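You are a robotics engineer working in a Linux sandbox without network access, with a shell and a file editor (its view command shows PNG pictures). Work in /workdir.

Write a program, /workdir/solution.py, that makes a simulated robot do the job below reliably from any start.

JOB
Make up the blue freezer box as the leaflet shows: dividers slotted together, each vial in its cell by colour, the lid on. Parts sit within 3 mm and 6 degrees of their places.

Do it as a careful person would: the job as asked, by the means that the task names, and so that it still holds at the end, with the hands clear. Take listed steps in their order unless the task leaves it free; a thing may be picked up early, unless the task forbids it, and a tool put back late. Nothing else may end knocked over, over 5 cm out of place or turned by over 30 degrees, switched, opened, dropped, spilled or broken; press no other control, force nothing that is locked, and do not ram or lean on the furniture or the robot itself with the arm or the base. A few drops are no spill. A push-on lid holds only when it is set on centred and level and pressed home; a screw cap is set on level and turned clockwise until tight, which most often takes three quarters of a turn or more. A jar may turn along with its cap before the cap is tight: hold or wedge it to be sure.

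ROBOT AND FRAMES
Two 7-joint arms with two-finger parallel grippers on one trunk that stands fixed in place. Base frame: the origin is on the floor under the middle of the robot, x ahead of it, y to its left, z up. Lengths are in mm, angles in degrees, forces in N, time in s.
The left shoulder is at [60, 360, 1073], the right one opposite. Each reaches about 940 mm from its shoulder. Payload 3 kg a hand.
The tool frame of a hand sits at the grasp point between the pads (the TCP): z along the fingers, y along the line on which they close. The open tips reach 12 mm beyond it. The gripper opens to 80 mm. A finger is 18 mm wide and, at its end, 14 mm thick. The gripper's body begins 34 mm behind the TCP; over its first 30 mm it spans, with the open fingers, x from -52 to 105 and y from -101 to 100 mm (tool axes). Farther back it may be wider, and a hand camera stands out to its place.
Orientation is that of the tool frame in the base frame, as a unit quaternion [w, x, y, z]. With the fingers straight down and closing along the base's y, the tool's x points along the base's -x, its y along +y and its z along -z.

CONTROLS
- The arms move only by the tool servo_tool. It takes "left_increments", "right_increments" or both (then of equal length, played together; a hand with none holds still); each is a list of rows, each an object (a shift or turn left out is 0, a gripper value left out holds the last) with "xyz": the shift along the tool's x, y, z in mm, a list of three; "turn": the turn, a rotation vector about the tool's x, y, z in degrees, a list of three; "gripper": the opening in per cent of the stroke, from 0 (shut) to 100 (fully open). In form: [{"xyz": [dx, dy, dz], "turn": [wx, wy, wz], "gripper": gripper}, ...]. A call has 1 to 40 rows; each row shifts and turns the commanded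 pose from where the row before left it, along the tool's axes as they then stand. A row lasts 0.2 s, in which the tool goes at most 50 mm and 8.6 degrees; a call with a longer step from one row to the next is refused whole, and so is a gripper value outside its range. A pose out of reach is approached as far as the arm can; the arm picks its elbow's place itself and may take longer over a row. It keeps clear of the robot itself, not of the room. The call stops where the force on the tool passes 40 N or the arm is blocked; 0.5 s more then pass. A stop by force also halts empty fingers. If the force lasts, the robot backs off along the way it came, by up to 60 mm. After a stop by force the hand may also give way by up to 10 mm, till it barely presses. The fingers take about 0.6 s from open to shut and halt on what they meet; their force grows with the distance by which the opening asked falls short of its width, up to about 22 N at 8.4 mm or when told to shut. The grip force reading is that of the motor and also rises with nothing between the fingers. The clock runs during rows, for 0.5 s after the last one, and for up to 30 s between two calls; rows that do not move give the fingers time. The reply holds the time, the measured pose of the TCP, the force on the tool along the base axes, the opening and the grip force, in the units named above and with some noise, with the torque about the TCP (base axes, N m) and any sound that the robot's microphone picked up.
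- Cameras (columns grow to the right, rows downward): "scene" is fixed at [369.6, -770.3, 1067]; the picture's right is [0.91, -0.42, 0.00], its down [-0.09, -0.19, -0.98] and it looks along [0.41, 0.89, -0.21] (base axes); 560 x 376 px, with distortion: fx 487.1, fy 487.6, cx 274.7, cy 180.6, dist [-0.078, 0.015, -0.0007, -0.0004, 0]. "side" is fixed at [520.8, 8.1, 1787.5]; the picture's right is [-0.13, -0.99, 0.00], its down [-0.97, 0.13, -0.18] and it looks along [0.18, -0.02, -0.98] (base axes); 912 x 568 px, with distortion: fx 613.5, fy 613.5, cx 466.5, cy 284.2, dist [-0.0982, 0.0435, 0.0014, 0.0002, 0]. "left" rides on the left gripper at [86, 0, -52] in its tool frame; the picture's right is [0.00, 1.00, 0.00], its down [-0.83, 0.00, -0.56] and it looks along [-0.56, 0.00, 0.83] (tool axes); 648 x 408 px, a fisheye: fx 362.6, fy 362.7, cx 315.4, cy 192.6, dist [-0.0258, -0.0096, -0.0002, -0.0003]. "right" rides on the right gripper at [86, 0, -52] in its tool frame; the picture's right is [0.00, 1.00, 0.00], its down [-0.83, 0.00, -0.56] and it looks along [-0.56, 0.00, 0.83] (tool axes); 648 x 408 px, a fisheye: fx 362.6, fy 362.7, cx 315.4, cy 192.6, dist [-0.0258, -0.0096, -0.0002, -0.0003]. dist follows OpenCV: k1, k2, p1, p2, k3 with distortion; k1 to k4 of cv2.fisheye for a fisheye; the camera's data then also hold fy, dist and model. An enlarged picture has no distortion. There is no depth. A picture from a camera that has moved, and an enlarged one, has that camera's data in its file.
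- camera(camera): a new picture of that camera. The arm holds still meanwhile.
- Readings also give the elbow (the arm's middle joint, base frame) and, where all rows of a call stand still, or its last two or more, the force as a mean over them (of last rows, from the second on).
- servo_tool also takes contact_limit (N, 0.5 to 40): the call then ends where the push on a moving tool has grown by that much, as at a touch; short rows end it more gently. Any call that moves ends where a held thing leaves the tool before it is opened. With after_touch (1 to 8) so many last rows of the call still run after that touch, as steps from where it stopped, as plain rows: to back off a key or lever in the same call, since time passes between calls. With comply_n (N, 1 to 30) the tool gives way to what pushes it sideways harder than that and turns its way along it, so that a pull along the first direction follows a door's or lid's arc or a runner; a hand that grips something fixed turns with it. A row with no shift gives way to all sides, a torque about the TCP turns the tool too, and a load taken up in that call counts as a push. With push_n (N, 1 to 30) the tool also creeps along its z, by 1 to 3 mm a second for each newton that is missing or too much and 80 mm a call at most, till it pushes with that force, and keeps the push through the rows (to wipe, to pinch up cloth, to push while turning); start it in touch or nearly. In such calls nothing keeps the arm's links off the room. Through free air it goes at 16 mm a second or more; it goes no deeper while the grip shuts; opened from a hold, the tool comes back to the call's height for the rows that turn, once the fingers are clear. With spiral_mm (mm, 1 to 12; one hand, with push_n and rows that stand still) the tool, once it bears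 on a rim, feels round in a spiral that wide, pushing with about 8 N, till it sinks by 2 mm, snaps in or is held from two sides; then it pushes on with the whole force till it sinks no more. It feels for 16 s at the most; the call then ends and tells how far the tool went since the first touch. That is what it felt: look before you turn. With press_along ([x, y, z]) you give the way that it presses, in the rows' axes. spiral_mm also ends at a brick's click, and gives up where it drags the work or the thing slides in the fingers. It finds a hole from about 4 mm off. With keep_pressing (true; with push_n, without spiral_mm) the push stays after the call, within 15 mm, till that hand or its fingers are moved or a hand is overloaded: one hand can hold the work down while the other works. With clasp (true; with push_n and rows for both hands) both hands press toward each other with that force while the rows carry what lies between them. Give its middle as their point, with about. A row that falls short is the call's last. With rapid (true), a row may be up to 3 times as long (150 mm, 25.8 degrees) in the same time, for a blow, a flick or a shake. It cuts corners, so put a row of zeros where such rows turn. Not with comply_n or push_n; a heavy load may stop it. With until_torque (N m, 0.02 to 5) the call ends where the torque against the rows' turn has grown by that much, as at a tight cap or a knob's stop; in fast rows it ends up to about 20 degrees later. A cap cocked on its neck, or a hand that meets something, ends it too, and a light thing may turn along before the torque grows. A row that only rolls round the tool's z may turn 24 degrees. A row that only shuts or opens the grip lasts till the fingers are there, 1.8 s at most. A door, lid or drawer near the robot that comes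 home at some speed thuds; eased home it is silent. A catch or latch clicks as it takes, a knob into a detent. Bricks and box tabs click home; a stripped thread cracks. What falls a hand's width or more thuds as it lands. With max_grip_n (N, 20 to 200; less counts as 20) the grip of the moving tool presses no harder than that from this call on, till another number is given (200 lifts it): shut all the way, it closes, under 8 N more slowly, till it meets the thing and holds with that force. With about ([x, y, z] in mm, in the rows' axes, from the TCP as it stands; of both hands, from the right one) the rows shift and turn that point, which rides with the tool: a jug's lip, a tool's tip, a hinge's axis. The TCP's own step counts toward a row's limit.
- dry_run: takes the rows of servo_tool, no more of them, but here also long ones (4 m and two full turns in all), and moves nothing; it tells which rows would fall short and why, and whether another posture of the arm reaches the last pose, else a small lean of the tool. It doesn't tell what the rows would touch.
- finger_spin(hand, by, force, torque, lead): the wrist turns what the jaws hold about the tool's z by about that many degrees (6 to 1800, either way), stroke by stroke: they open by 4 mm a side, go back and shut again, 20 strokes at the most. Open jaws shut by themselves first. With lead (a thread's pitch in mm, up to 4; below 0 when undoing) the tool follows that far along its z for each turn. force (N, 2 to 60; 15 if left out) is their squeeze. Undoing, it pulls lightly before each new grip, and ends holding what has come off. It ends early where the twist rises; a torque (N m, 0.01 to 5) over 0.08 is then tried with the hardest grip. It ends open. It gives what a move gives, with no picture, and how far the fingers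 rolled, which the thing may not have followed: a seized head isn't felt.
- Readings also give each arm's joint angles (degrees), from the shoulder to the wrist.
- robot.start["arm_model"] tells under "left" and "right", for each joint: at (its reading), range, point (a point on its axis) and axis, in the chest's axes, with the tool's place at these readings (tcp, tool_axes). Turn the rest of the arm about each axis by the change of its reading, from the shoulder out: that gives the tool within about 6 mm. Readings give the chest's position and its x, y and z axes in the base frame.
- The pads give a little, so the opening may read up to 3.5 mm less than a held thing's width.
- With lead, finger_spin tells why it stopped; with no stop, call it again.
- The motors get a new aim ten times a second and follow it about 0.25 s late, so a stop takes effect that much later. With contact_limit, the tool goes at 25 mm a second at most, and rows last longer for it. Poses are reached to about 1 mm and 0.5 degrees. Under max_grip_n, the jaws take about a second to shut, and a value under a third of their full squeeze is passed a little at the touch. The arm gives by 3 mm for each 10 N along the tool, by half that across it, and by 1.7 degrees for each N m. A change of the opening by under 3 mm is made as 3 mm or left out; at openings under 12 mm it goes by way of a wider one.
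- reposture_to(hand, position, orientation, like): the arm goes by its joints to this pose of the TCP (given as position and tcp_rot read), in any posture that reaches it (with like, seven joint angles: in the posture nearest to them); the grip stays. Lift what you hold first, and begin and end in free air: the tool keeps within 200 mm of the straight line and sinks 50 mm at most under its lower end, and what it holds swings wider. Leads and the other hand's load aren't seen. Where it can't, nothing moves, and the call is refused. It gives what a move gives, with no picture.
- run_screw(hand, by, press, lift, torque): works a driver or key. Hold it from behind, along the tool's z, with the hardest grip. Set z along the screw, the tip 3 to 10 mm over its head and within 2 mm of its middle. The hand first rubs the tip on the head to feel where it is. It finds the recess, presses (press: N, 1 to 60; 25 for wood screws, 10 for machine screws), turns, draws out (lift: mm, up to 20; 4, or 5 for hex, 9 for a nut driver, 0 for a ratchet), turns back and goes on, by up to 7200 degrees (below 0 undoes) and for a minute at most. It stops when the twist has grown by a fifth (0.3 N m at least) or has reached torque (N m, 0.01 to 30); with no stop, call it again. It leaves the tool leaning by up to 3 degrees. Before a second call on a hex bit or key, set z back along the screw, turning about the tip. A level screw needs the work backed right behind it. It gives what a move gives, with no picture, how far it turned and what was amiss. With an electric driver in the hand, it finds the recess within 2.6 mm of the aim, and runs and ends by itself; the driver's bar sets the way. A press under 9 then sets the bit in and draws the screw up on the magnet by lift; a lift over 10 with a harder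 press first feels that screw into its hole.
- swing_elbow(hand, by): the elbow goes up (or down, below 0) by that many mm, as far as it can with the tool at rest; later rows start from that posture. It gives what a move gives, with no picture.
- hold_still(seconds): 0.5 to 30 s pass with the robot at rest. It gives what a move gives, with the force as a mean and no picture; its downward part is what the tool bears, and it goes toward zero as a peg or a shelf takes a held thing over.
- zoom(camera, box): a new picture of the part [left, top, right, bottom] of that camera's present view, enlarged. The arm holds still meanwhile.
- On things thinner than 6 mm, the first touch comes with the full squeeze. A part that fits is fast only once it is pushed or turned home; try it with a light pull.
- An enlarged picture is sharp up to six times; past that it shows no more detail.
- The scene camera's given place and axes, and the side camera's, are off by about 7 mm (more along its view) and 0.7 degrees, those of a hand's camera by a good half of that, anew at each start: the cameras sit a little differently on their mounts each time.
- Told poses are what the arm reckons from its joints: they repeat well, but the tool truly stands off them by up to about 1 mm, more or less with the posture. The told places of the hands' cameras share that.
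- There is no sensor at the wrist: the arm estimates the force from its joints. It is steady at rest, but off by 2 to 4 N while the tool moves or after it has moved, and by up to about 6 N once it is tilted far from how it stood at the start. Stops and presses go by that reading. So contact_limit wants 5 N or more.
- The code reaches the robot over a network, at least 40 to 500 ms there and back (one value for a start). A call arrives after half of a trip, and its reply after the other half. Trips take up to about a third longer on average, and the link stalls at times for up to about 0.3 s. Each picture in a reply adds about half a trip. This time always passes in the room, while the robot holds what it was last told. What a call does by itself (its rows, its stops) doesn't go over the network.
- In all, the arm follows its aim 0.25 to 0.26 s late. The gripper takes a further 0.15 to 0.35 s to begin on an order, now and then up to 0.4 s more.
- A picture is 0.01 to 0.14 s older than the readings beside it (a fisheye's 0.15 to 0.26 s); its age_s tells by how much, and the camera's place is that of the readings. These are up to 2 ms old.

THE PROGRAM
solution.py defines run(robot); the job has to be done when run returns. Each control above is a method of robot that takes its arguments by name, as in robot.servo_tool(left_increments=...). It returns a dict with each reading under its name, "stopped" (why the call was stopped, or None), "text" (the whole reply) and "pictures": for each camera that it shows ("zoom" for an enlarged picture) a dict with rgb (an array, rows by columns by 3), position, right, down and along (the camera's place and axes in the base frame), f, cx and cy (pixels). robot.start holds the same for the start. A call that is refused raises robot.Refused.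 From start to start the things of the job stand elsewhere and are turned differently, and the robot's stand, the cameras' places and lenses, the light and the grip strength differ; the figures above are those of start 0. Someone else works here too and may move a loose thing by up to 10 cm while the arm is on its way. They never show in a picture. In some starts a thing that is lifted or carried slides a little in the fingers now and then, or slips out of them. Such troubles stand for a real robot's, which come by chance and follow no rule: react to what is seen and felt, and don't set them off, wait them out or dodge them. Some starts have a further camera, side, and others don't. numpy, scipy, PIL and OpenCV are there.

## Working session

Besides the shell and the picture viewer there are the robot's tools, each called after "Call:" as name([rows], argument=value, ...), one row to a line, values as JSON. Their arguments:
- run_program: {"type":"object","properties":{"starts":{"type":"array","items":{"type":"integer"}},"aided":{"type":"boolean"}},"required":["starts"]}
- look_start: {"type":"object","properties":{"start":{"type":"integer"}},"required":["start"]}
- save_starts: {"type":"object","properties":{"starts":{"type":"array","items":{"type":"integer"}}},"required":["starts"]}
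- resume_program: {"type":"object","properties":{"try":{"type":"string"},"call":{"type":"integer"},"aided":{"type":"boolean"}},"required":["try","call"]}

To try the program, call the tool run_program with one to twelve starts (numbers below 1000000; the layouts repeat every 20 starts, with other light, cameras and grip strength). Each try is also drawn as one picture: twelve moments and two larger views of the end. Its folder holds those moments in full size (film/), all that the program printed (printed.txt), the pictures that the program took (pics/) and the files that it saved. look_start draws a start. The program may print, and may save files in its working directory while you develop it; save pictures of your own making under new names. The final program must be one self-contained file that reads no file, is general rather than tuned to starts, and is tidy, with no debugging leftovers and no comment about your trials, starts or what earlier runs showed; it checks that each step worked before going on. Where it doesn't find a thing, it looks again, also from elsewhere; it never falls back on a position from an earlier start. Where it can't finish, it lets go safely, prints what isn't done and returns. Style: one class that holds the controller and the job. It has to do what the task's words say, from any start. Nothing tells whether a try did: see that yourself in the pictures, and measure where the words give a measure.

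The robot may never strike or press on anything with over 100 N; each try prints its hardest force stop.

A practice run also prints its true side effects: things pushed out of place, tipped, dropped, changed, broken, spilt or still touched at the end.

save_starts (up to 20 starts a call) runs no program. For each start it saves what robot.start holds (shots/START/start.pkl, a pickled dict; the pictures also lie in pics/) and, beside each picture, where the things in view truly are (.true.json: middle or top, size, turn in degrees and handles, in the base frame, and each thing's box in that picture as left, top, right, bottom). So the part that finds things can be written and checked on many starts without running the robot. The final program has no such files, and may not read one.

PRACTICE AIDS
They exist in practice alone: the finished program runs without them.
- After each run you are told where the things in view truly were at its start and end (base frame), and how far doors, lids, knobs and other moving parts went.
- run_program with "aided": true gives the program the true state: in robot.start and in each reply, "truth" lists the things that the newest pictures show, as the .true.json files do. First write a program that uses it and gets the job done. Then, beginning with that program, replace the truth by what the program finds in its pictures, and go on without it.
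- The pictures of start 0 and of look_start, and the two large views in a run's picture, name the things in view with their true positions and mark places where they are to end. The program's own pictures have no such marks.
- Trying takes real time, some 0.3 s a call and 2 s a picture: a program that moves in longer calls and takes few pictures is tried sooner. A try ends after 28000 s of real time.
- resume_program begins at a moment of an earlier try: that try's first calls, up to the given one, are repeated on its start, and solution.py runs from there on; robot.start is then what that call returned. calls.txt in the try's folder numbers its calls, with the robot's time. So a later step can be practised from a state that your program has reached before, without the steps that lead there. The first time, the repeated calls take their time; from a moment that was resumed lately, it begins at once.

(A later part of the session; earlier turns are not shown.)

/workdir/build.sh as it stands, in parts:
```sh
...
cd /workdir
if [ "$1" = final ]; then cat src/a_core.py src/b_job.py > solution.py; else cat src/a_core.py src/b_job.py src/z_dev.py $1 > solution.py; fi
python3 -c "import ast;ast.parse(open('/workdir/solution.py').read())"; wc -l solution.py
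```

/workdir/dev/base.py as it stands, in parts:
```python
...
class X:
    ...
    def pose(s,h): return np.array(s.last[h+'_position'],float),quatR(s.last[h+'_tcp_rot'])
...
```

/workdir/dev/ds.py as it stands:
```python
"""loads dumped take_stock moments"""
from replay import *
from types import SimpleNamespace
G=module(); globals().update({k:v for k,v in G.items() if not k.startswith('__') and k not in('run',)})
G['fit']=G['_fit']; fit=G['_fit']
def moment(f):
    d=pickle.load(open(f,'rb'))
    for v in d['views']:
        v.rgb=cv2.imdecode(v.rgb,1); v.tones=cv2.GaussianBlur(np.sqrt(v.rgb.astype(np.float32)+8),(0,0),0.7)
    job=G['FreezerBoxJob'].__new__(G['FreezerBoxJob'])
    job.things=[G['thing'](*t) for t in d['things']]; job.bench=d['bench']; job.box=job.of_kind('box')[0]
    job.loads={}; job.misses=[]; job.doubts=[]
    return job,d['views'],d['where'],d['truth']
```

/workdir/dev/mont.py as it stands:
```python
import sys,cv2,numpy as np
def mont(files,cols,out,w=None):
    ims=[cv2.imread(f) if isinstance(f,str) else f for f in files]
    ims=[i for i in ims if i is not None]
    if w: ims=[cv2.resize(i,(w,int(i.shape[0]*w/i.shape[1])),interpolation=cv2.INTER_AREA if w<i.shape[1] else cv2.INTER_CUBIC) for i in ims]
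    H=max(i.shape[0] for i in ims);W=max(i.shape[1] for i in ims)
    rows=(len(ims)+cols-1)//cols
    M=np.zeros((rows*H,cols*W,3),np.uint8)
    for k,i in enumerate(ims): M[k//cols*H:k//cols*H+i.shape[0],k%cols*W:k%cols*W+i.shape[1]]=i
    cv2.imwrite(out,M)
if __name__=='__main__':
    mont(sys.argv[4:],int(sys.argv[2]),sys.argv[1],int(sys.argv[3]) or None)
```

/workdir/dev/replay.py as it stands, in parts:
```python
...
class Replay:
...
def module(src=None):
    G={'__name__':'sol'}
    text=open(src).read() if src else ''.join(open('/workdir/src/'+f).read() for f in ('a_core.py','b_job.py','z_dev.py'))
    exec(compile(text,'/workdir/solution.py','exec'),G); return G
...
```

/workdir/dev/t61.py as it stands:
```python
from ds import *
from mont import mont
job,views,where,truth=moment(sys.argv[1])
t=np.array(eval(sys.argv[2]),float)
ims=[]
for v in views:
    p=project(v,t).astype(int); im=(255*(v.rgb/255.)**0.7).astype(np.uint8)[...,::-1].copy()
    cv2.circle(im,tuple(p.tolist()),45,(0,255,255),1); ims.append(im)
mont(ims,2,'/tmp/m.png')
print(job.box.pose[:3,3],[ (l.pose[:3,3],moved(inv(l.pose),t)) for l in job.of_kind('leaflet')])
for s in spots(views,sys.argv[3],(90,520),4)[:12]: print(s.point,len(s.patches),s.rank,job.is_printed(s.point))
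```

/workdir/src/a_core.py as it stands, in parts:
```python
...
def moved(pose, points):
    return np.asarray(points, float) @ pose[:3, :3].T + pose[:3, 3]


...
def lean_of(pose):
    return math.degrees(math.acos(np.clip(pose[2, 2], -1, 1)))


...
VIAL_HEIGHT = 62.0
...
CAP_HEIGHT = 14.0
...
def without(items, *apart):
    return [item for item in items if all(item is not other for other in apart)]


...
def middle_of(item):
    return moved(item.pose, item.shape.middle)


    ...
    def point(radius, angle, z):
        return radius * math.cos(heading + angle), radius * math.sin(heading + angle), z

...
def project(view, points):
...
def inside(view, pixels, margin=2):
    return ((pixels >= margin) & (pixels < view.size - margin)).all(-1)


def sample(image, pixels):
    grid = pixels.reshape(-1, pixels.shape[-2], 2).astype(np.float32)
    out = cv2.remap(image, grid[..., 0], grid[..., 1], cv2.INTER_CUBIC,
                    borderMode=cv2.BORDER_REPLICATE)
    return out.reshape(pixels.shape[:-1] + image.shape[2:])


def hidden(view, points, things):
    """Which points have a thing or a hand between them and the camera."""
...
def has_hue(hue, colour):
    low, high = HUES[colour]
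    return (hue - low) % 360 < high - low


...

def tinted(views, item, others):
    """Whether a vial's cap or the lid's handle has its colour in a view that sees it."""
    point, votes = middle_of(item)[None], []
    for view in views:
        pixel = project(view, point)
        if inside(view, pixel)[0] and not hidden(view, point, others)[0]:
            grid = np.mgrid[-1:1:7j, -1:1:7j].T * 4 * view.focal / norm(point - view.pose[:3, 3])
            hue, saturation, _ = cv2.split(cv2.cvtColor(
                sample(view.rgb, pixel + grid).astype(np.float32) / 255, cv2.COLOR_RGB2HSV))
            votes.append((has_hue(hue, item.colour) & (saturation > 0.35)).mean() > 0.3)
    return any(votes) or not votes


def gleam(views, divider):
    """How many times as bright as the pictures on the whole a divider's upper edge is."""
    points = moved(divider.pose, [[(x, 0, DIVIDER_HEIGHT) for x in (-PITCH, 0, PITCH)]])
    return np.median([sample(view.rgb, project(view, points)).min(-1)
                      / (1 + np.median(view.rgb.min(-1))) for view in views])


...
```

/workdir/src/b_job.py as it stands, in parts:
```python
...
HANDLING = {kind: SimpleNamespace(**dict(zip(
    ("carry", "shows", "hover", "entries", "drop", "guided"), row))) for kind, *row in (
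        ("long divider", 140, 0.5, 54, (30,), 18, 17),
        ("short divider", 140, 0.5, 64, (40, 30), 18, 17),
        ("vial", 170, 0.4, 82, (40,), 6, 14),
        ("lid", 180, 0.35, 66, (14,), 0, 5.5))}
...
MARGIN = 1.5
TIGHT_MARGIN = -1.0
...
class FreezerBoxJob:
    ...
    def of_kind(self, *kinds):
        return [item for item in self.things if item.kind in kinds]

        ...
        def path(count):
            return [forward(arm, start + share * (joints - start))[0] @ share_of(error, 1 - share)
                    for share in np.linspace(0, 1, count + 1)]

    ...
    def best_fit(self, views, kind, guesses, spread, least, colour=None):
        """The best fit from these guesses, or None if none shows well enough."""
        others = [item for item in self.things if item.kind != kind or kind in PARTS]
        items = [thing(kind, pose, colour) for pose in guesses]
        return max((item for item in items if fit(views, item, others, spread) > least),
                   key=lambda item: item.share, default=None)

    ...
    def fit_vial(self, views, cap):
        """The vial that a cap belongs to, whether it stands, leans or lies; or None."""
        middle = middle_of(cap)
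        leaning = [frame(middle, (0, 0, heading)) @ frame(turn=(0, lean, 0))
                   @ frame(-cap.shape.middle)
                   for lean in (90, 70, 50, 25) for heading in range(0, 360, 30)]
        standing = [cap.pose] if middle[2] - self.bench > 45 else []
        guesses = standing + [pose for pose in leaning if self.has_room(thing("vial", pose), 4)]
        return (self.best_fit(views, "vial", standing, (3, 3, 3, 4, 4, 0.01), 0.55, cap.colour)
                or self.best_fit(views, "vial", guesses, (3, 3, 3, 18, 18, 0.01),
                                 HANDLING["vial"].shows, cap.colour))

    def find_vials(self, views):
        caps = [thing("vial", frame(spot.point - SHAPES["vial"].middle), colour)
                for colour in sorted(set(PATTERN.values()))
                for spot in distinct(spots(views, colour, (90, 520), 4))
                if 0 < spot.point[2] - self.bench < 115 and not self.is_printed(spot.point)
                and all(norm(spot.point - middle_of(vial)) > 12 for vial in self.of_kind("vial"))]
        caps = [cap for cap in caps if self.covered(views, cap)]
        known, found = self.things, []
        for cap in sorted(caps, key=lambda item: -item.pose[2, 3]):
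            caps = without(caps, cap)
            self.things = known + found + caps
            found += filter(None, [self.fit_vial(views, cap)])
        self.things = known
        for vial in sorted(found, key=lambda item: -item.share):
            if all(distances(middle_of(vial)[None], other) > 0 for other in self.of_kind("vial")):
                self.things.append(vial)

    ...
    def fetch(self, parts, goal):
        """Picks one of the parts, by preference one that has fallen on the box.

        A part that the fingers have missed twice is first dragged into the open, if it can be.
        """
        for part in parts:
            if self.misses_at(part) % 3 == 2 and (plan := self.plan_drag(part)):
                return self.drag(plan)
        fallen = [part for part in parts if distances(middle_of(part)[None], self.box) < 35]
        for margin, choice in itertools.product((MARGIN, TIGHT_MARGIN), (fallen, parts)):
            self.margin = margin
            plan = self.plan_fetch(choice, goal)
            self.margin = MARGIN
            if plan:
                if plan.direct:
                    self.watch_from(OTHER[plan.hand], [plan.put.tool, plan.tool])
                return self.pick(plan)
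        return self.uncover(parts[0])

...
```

```bash
cd /workdir && f=runs/034_start346/log.txt; grep -n -E "yellow vial" $f | head -60 | cut -c1-150 | awk 'NR<=14 || /pick|measure/'; sed -n 118,200p $f | grep -v "find_stray.*q=0.[0-6]" | cut -c1-150 | grep -E "UNKNOWN|INJECT|stray|held|pick"; grep -n "UNKNOWN long" $f | head
```

```text
76:   [73] fit fit_vial yellow vial n=4 q=0.77 at [ 598.44 -208.84  749.58] yaw 0.0 lean 1.5 d [ 0.04 -0.22 -1.32] [-0.83 -1.19 -0.  ]
91:   [73] fit fit_vial yellow vial n=4 q=0.41 at [ 483.3  -251.61  748.52] yaw 15.7 lean 87.4 d [ 1.36  3.49 -2.08] [27.17 -2.66 -0.03]
92:   [73] fit fit_vial yellow vial n=4 q=0.23 at [ 507.78 -290.45  748.39] yaw 54.2 lean 86.8 d [0.87 0.71 2.96] [ 9.34 -3.22 -0.06]
93:   [73] fit fit_vial yellow vial n=4 q=0.33 at [ 553.78 -302.9   754.99] yaw -85.9 lean 94.0 d [ 1.22 -3.21  2.14] [-9.26  4.05  0.04]
94:   [73] fit fit_vial yellow vial n=4 q=0.31 at [ 567.86 -297.72  764.36] yaw -60.6 lean 101.9 d [-0.64 -0.44  0.18] [ 1.27 11.94 -0.01]
95:   [73] fit fit_vial yellow vial n=4 q=0.37 at [ 579.16 -208.24  751.8 ] yaw -125.9 lean 88.3 d [-1.13  0.17 -1.79] [11.45 -1.75 -0.  ]
96:   [73] fit fit_vial yellow vial n=4 q=0.26 at [ 563.7  -198.04  747.28] yaw -102.4 lean 83.3 d [-1.35  0.31 -2.72] [23.27 -6.86 -0.09]
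97:   [73] fit fit_vial yellow vial n=4 q=0.26 at [ 496.98 -220.94  758.05] yaw 134.0 lean 95.2 d [-0.71  1.19  0.44] [-27.03   5.41  -0.04]
98:   [73] fit fit_vial yellow vial n=4 q=0.53 at [ 490.78 -248.97  748.52] yaw -13.2 lean 87.8 d [ 1.68 -0.51  4.7 ] [-25.06  -2.27   0.17]
99:   [73] fit fit_vial yellow vial n=4 q=0.35 at [ 443.16 -249.22  748.01] yaw -0.5 lean 89.1 d [0.73 0.06 0.7 ] [ 0.94 -0.91  0.  ]
100:   [73] fit fit_vial yellow vial n=4 q=0.35 at [ 444.2  -258.53  747.  ] yaw 17.7 lean 87.7 d [ 0.39 -0.26  1.04] [20.94 -2.36 -0.07]
101:   [73] fit fit_vial yellow vial n=4 q=0.17 at [ 488.04 -303.9   751.91] yaw -109.2 lean 93.2 d [ 0.79 -1.52  0.93] [-18.23   3.25  -0.09]
102:   [73] fit fit_vial yellow vial n=4 q=0.18 at [ 505.9  -304.6   746.46] yaw 91.9 lean 88.0 d [ 1.21 -2.2   0.19] [-6.53 -2.03 -0.05]
103:   [73] fit fit_vial yellow vial n=4 q=0.20 at [ 519.62 -299.81  750.89] yaw -63.4 lean 93.1 d [ 1.65 -0.61  0.51] [6.5  3.06 0.01]
INJECT long divider
   [102] fit find_held_dividers  long divider n=4 q=0.38 at [655.43 244.84 749.75] yaw -82.0 lean 0.8 d [-3.8  -5.39 -0.01] [ 0.79 -0.02 -0.13]
   [102] fit find_stray_divider  long divider n=4 q=0.81 at [695.39  10.96 780.99] yaw 86.5 lean 93.9 d [-1.6  -2.67  0.6 ] [ 8.07 -1.04 -1.84]
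   [102] fit find_stray_divider  long divider n=4 q=0.81 at [695.39  11.02 780.93] yaw -93.4 lean 93.6 d [-0.08  1.57  0.99] [-1.83 -0.98  0.86]
   [102] fit find_stray_divider  long divider n=4 q=0.81 at [695.24  10.89 781.15] yaw -93.7 lean 93.0 d [-0.28 -8.09 -1.67] [-1.29  5.15 -8.96]
   [102] fit find_stray_divider  long divider n=4 q=0.81 at [695.26  11.05 781.12] yaw 86.7 lean 93.0 d [-2.31  9.68 -2.64] [-1.81  2.89  4.69]
   [102] fit find_stray_divider  long divider n=4 q=0.74 at [694.25  -9.96 774.15] yaw -92.3 lean 94.2 d [11.85 -1.33 -1.62] [-1.89 -5.24 14.28]
   [102] fit find_stray_divider  long divider n=4 q=0.81 at [695.41  10.99 780.79] yaw 86.5 lean 93.3 d [ 7.18 -0.88  2.54] [-8.06 -2.7  -2.99]
   [102] fit find_stray_divider  long divider n=4 q=0.74 at [694.35  -9.85 774.08] yaw 88.0 lean 94.4 d [-10.06   0.71   1.61] [ 2.62  5.63 16.24]
   [102] fit find_stray_divider  long divider n=4 q=0.81 at [695.27  10.91 781.11] yaw -93.7 lean 93.2 d [ 2.01 -5.23  0.64] [ -1.71   4.75 -10.28]
   [102] fit find_stray_divider  long divider n=4 q=0.81 at [695.38  10.96 781.05] yaw 86.6 lean 94.0 d [-0.14 -1.67 -1.52] [11.01  1.5  -0.3 ]
   [102] fit find_stray_divider  long divider n=4 q=0.81 at [695.45  11.03 780.73] yaw -93.5 lean 93.5 d [0.81 7.26 1.64] [ 7.89 -1.11 -3.67]
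   [102] fit find_stray_divider  long divider n=4 q=0.81 at [695.22  10.89 781.46] yaw -93.4 lean 94.0 d [-1.35 -8.4  -1.8 ] [-24.12  -4.03  -1.93]
   [102] fit find_stray_divider  long divider n=4 q=0.81 at [695.39  10.95 781.  ] yaw -93.3 lean 94.0 d [-10.41   2.78  -1.07] [-8.03 -3.69  6.25]
   [102] fit find_stray_divider  long divider n=4 q=0.74 at [694.13 -10.25 774.45] yaw -92.7 lean 94.4 d [12.33 -3.39 -1.38] [-8.37 -2.38  9.88]
   [102] fit find_stray_divider  long divider n=4 q=0.81 at [695.27  10.98 781.13] yaw 86.7 lean 93.3 d [ 7.11  6.   -4.73] [ 2.52 -1.19  6.99]
   [109] fit pick  long divider n=1 q=0.85 at [699.9  248.22 749.99] yaw -81.8 lean 1.2 d [-0.23  0.14  0.01] [ 0.2   0.01 -0.07]
297:   [199] UNKNOWN long divider at (679.0, 3.0, 819.0) tilt 1 off 42
411:   [285] UNKNOWN long divider at (680.0, 3.0, 820.0) tilt 1 off 44
525:   [370] UNKNOWN long divider at (680.0, 4.0, 821.0) tilt 2 off 44
```

```bash
cd /workdir && f=runs/034_start346/log.txt; grep -E "\[73\] fit fit_vial yellow" $f | sed 's/.*q=//' | sort -r | head -6 | cut -c1-120; grep -E "fit (pick|take_stock|measure_load) yellow|UNKNOWN yellow" $f | cut -c1-150 | head -20; cd dev;  python3 t61.py ../runs/034_start346/stock73.pkl "(524,-251,748)" yellow | cut -c1-100 | uniq | head
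```

```text
0.77 at [ 598.44 -208.84  749.58] yaw 0.0 lean 1.5 d [ 0.04 -0.22 -1.32] [-0.83 -1.19 -0.  ]
0.53 at [ 490.78 -248.97  748.52] yaw -13.2 lean 87.8 d [ 1.68 -0.51  4.7 ] [-25.06  -2.27   0.17]
0.41 at [ 483.3  -251.61  748.52] yaw 15.7 lean 87.4 d [ 1.36  3.49 -2.08] [27.17 -2.66 -0.03]
0.37 at [ 579.16 -208.24  751.8 ] yaw -125.9 lean 88.3 d [-1.13  0.17 -1.79] [11.45 -1.75 -0.  ]
0.35 at [ 444.2  -258.53  747.  ] yaw 17.7 lean 87.7 d [ 0.39 -0.26  1.04] [20.94 -2.36 -0.07]
0.35 at [ 443.16 -249.22  748.01] yaw -0.5 lean 89.1 d [0.73 0.06 0.7 ] [ 0.94 -0.91  0.  ]
   [102] fit take_stock yellow vial n=4 q=0.78 at [ 597.82 -211.78  749.46] yaw 0.0 lean 1.3 d [-0.29 -2.73 -0.15] [-0.22  0.34 -0.  ]
   [199] fit take_stock yellow vial n=4 q=0.79 at [ 597.08 -211.86  749.21] yaw -0.0 lean 1.4 d [-0.4   0.18 -0.24] [-0.26  0.36  0.  ]
   [285] fit take_stock yellow vial n=4 q=0.80 at [ 596.9  -211.99  749.23] yaw -0.0 lean 1.5 d [-0.    0.03  0.02] [-0.16  0.18  0.  ]
   [370] fit take_stock yellow vial n=4 q=0.80 at [ 596.74 -212.38  749.02] yaw -0.0 lean 1.7 d [ 0.1  -0.17 -0.22] [-0.23  0.27 -0.  ]
   [398] fit take_stock yellow vial n=4 q=0.80 at [ 596.24 -212.49  749.88] yaw -0.0 lean 1.8 d [-0.37 -0.    0.86] [-0.14  0.14 -0.  ]
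   [536] fit take_stock yellow vial n=4 q=0.81 at [ 596.02 -212.58  750.26] yaw -0.0 lean 2.4 d [-0.01  0.37  0.38] [-0.49  0.22 -0.  ]
   [684] fit take_stock yellow vial n=4 q=0.75 at [ 597.53 -211.81  750.61] yaw -0.0 lean 2.0 d [1.1  0.4  0.38] [ 0.36 -0.43  0.  ]
   [684] fit take_stock yellow vial n=4 q=0.66 at [ 491.02 -250.14  749.69] yaw -13.4 lean 87.8 d [-1.08 -0.88  0.38] [-0.29  0.07  0.  ]
   [731] fit take_stock yellow vial n=4 q=0.81 at [ 597.3  -211.38  750.47] yaw -0.0 lean 1.6 d [-0.26  0.06 -0.12] [ 0.39 -0.03 -0.  ]
   [799] fit take_stock yellow vial n=4 q=0.79 at [ 596.28 -211.57  750.24] yaw -0.0 lean 1.8 d [-0.81 -0.   -0.23] [-0.18  0.22 -0.  ]
   [823] fit take_stock yellow vial n=4 q=0.80 at [ 598.27 -211.42  750.19] yaw -0.0 lean 1.4 d [ 1.57 -0.22 -0.05] [ 0.38 -0.44  0.  ]
   [823] fit take_stock yellow vial n=4 q=0.68 at [ 491.86 -251.13  749.33] yaw -13.0 lean 87.7 d [ 0.3  -0.58  0.91] [-0.35 -0.1  -0.  ]
   [836] fit take_stock yellow vial n=4 q=0.79 at [ 599.31 -208.93  749.83] yaw 0.0 lean 1.3 d [ 0.46  2.02 -0.31] [ 0.51 -0.61 -0.  ]
   [836] fit take_stock yellow vial n=4 q=0.61 at [ 492.   -250.07  747.96] yaw -14.7 lean 88.1 d [ 1.7   1.8  -0.01] [-0.75  0.35  0.  ]
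   [888] fit take_stock yellow vial n=4 q=0.79 at [ 597.59 -211.12  749.81] yaw 0.0 lean 1.6 d [-1.82 -1.93 -0.02] [-0.28 -0.1   0.  ]
   [1066] fit pick yellow vial n=1 q=0.60 at [ 597.91 -208.58  749.79] yaw 42.7 lean 0.6 d [1.89 0.76 0.02] [ 0.92 -0.07  0.  ]
   [1076] fit measure_load yellow vial n=2 q=0.75 at [667.73  46.48 846.09] yaw -30.3 lean 1.0 d [-1.06  1.17  1.07] [-0.44 -0.7  -0.  ]
   [1080] fit measure_load yellow vial n=2 q=0.72 at [666.92  45.26 811.06] yaw -30.3 lean 0.9 d [ 1.45 -0.29 -0.56] [ 0.11  0.8  -0.  ]
   [1096] fit pick yellow vial n=1 q=0.60 at [ 493.08 -251.21  748.11] yaw 176.3 lean 88.2 d [-0.03 -2.26  1.05] [ 3.48 -0.14 -0.  ]
   [1106] fit measure_load yellow vial n=2 q=0.61 at [668.43 -43.28 843.34] yaw 179.8 lean 0.3 d [-1.43 -0.28  0.01] [ 0.19 -0.2  -0.  ]Traceback (most recent call last):
  File "/workdir/dev/t61.py", line 3, in <module>
    job,views,where,truth=moment(sys.argv[1])
                          ~~~~~~^^^^^^^^^^^^^
  File "/workdir/dev/ds.py", line 7, in moment
    d=pickle.load(open(f,'rb'))
                  ~~~~^^^^^^^^
FileNotFoundError: [Errno 2] No such file or directory: '../runs/034_start346/stock73.pkl'
```

View /tmp/m.png

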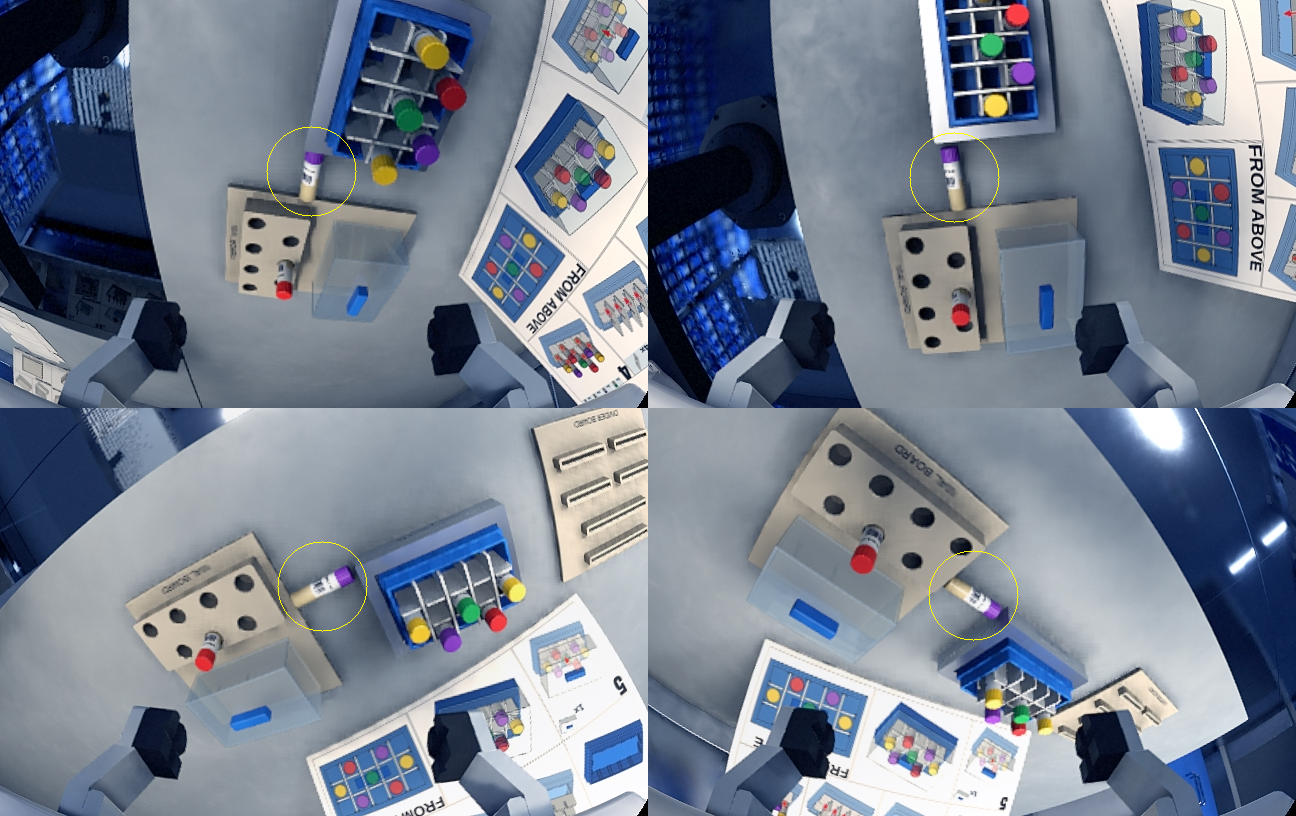

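```bash
cd /workdir/dev;  python3 t61.py ../runs/034_start346/stock823.pkl "(524,-251,748)" yellow | cut -c1-100 | uniq | head; cat t51.py | head -40
```

```text
[667.76  -1.06 761.68] [(array([891.05,   4.14, 882.14]), array([ 221.33, -310.46,  269.16]))]
[ 598.09 -210.6   804.97] 4 3.8411836457052693 False
[ 498.75 -251.35  750.3 ] 4 3.8305949457284147 False
"""whole stock-taking on the recorded surveys: phantoms and misses"""
from ds import *
import glob
for f in sorted(glob.glob('/workdir/ds/*_0.pkl'))[int(sys.argv[1])::2]:
    job,views,place,truth=moment(f); job.take_stock(views,place)
    j2,views,place,truth=moment(f.replace('_0.pkl','_1.pkl'))
    job.things+=j2.of_kind('vial board'); job.take_stock(views,place)
    out=[]; T=[t for t in truth if any(k in t['name'] for k in PARTS) and 'board' not in t['name']]
    worst=0
    for p in job.of_kind(*PARTS):
        c=moved(p.pose,(0,0,{'vial':31,'lid':33}.get(p.kind,20)))
        off=min([norm(c-t['centre']) for t in T if name_of(p) in t['name'] or (p.kind=='lid' and 'lid' in t['name'])]+[999])
        worst=max(worst,off)
        if off>3: out.append(f'{name_of(p)} off {off:.0f} q {p.share:.2f}')
    n=len(job.of_kind(*PARTS))
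    print(os.path.basename(f)[:-6],n,f'{worst:.1f}',out,'minq',{k:round(min([p.share for p in job.of_kind(k)]+[9]),2) for k in PARTS},flush=True)
```

View /tmp/m.png

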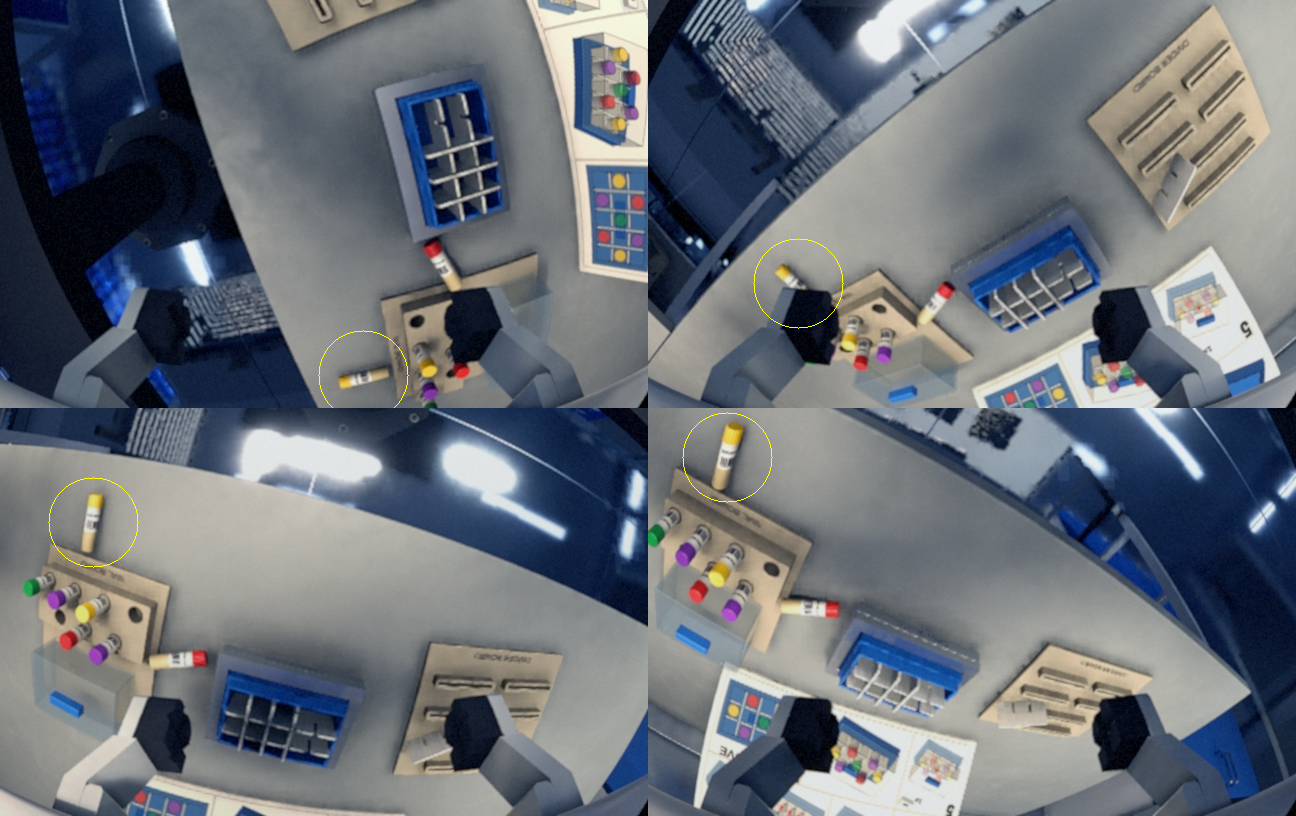

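```bash
cd /workdir/dev; cat > t64.py <<'E'
"""cap and foot colours over recorded surveys"""
from ds import *
import glob
def hsv(view,point):
    pixel=project(view,point[None])
    grid=np.mgrid[-1:1:7j,-1:1:7j].T*4*view.focal/norm(point-view.pose[:3,3])
    return np.median(cv2.cvtColor(sample(view.rgb,pixel+grid).astype(np.float32)/255,cv2.COLOR_RGB2HSV).reshape(-1,3),0)
rows=[]
for f in sorted(glob.glob('/workdir/ds/*_1.pkl')):
    job,views,place,truth=moment(f); job.find_vials(views)
    for v in job.of_kind('vial'):
        cap,foot=middle_of(v),moved(v.pose,(0,0,8)); oth=without(job.things,v)
        get=lambda p:[hsv(w,p) for w in views if inside(w,project(w,p[None]))[0] and not hidden(w,p[None],oth)[0]]
        a,b=get(cap),get(foot)
        rows.append((os.path.basename(f),v.colour,lean_of(v.pose),np.median(a,0) if a else None,np.median(b,0) if b else None,v.share))
pickle.dump(rows,open('/tmp/rows.pkl','wb'))
for c in ('yellow','red','green','purple'):
    A=np.array([r[3] for r in rows if r[1]==c and r[3] is not None]); print(c,len(A),'hue',np.percentile(A[:,0],[0,5,50,95,100]),'sat',np.percentile(A[:,1],[0,5,50,95,100]),'val',np.percentile(A[:,2],[0,5,50,95,100]))
B=np.array([r[4] for r in rows if r[4] is not None and r[2]>45]); print('foot lying',len(B),*[np.percentile(B[:,k],[0,5,50,95,100]) for k in range(3)])
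D=[(r[3][1]-r[4][1],r[0],r[1],round(r[2])) for r in rows if r[4] is not None and r[3] is not None]; print(sorted(D)[:8])
E
time python3 t64.py
```

```text
yellow 137 hue [42.65 43.79 47.89 54.4  57.15] sat [0.48 0.62 0.77 0.9  0.93] val [0.72 0.8  0.93 1.   1.  ]
red 137 hue [ 49.01 356.17 357.76 358.84 359.22] sat [0.37 0.76 0.86 0.89 0.91] val [0.51 0.65 0.82 0.96 1.  ]
green 68 hue [130.43 136.46 140.19 144.76 146.06] sat [0.65 0.71 0.81 0.9  0.92] val [0.44 0.51 0.6  0.77 0.81]
purple 136 hue [264.24 266.24 273.18 282.03 287.11] sat [0.65 0.71 0.76 0.81 0.83] val [0.47 0.56 0.67 0.83 0.98]
foot lying 27 [ 36.6   38.26  40.82  49.2  210.  ] [0.1  0.27 0.36 0.44 0.47] [0.73 0.75 0.81 0.98 1.  ]
[(np.float32(0.19650453), '021_start33_1.pkl', 'green', 91), (np.float32(0.21176758), '025_start104_1.pkl', 'green', 90), (np.float32(0.25024098), '019_start77_1.pkl', 'yellow', 88), (np.float32(0.26602563), '025_start110_1.pkl', 'red', 55), (np.float32(0.2693214), '024_start53_1.pkl', 'green', 90), (np.float32(0.2802465), '018_start77_1.pkl', 'yellow', 89), (np.float32(0.30308434), '025_start105_1.pkl', 'red', 92), (np.float32(0.3113533), '025_start106_1.pkl', 'yellow', 89)]
real	1m58.271s
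user	3m41.289s
sys	0m0.634s
```

```bash
cd /workdir && python3 - <<'E'
def edit(p,pairs):
    s=open(p).read()
    for a,b in pairs:
        assert s.count(a)==1,(s.count(a),a)
        s=s.replace(a,b)
    open(p,'w').write(s)
s=open('src/a_core.py').read()
old=s[s.index('def tinted('):s.index('def gleam(')]
edit('src/a_core.py',[(old,'''def shades(views, point, others):
    """The hues and saturations round a point, from each view that sees it."""
    out = []
    for view in views:
        pixel = project(view, point[None])
        if inside(view, pixel)[0] and not hidden(view, point[None], others)[0]:
            grid = np.mgrid[-1:1:7j, -1:1:7j].T * 4 * view.focal / norm(point - view.pose[:3, 3])
            patch = sample(view.rgb, pixel + grid).astype(np.float32) / 255
            out.append(cv2.split(cv2.cvtColor(patch, cv2.COLOR_RGB2HSV))[:2])
    return out


def tinted(views, item, others):
    """Whether a vial's cap or the lid's handle has its colour in a view that sees it."""
    votes = [(has_hue(hue, item.colour) & (saturation > 0.35)).mean() > 0.3
             for hue, saturation in shades(views, middle_of(item), others)]
    return any(votes) or not votes


def is_reversed(views, vial, others):
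    """Whether a vial's pale foot, which warm light makes yellow, has been taken for its cap."""
    ends = [[saturation for _, saturation in shades(views, moved(vial.pose, (0, 0, z)), others)]
            for z in (CAP_HEIGHT / 2, VIAL_HEIGHT - CAP_HEIGHT / 2)]
    return all(ends) and np.median(ends[0]) > np.median(ends[1])


''')])
edit('src/b_job.py',[
('''        return (self.best_fit(views, "vial", standing, (3, 3, 3, 4, 4, 0.01), 0.55, cap.colour)
                or self.best_fit(views, "vial", guesses, (3, 3, 3, 18, 18, 0.01),
                                 HANDLING["vial"].shows, cap.colour))
''','''        vial = (self.best_fit(views, "vial", standing, (3, 3, 3, 4, 4, 0.01), 0.55, cap.colour)
                or self.best_fit(views, "vial", guesses, (3, 3, 3, 18, 18, 0.01),
                                 HANDLING["vial"].shows, cap.colour))
        if vial and vial.colour == "yellow" and is_reversed(views, vial, self.things):
            return None
        return vial
'''),
('''            caps = without(caps, cap)
            self.things = known + found + caps
''','''            caps = [other for other in without(caps, cap) if other.pose[2, 3] > self.bench - 10]
            self.things = known + found + caps
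'''),
('''        for margin, choice in itertools.product((MARGIN, TIGHT_MARGIN), (fallen, parts)):''',
 '''        for choice, margin in itertools.product((fallen, parts), (MARGIN, TIGHT_MARGIN)):'''),
])
E
cd dev; cat > t65.py <<'E'
"""find_vials from scratch on stock moments, with direction check against the truth's nearest earlier fit"""
from ds import *
for f in sys.argv[1:]:
    job,views,where,truth=moment(f)
    job.things=without(job.things,*job.of_kind('vial'))
    job.find_vials(views)
    print(f,[(v.colour[0],middle_of(v).round().astype(int).tolist(),round(v.share,2)) for v in job.of_kind('vial') if lean_of(v.pose)>20],len(job.of_kind('vial')))
E
python3 t65.py ../runs/034_start346/stock{684,823,836,888}.pkl
cat > t66.py <<'E'
from replay import *
import contextlib,io
G=module(); r=Replay('/workdir/runs/'+sys.argv[1],int(sys.argv[2]))
with contextlib.redirect_stdout(io.StringIO()):
    try: G['run'](r)
    except Done: pass
job=G['_LOG'].job
for v in job.of_kind('vial'): print(v.colour,G['middle_of'](v).round(),round(G['lean_of'](v.pose)),round(v.share,2))
E
python3 t66.py 034_start346 74
```

```text
../runs/034_start346/stock684.pkl [('r', [635, -98, 749], np.float64(0.8)), ('y', [498, -251, 750], np.float64(0.76))] 6
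../runs/034_start346/stock823.pkl [('r', [636, -98, 749], np.float64(0.77)), ('y', [499, -253, 749], np.float64(0.76))] 7
../runs/034_start346/stock836.pkl [('r', [635, -96, 750], np.float64(0.74)), ('y', [499, -251, 748], np.float64(0.7))] 7
../runs/034_start346/stock888.pkl [('r', [634, -98, 749], np.float64(0.77))] 5
red [635. -95. 750.] 98 0.79
purple [ 637. -190.  804.] 2 0.78
red [ 635. -230.  804.] 2 0.78
yellow [ 597. -208.  805.] 1 0.77
purple [ 595. -248.  805.] 0 0.75
green [ 593. -289.  805.] 2 0.73
yellow [ 498. -250.  749.] 89 0.69
```

```bash
cd /workdir && ls && cat build.sh && wc -l src/*.py && awk 'length>100 {print FILENAME": "FNR": "length}' src/a_core.py src/b_job.py
```

```text
build.sh
dev
ds
pics
runs
shots
solution.py
src
src_v1
start0
#!/bin/bash
cd /workdir
if [ "$1" = final ]; then cat src/a_core.py src/b_job.py > solution.py; else cat src/a_core.py src/b_job.py src/z_dev.py $1 > solution.py; fi
python3 -c "import ast;ast.parse(open('/workdir/solution.py').read())"; wc -l solution.py
   869 src/a_core.py
  1161 src/b_job.py
   100 src/z_dev.py
  2130 total
src/b_job.py: 29: 103
src/b_job.py: 602: 103
src/b_job.py: 637: 101
src/b_job.py: 830: 101
```

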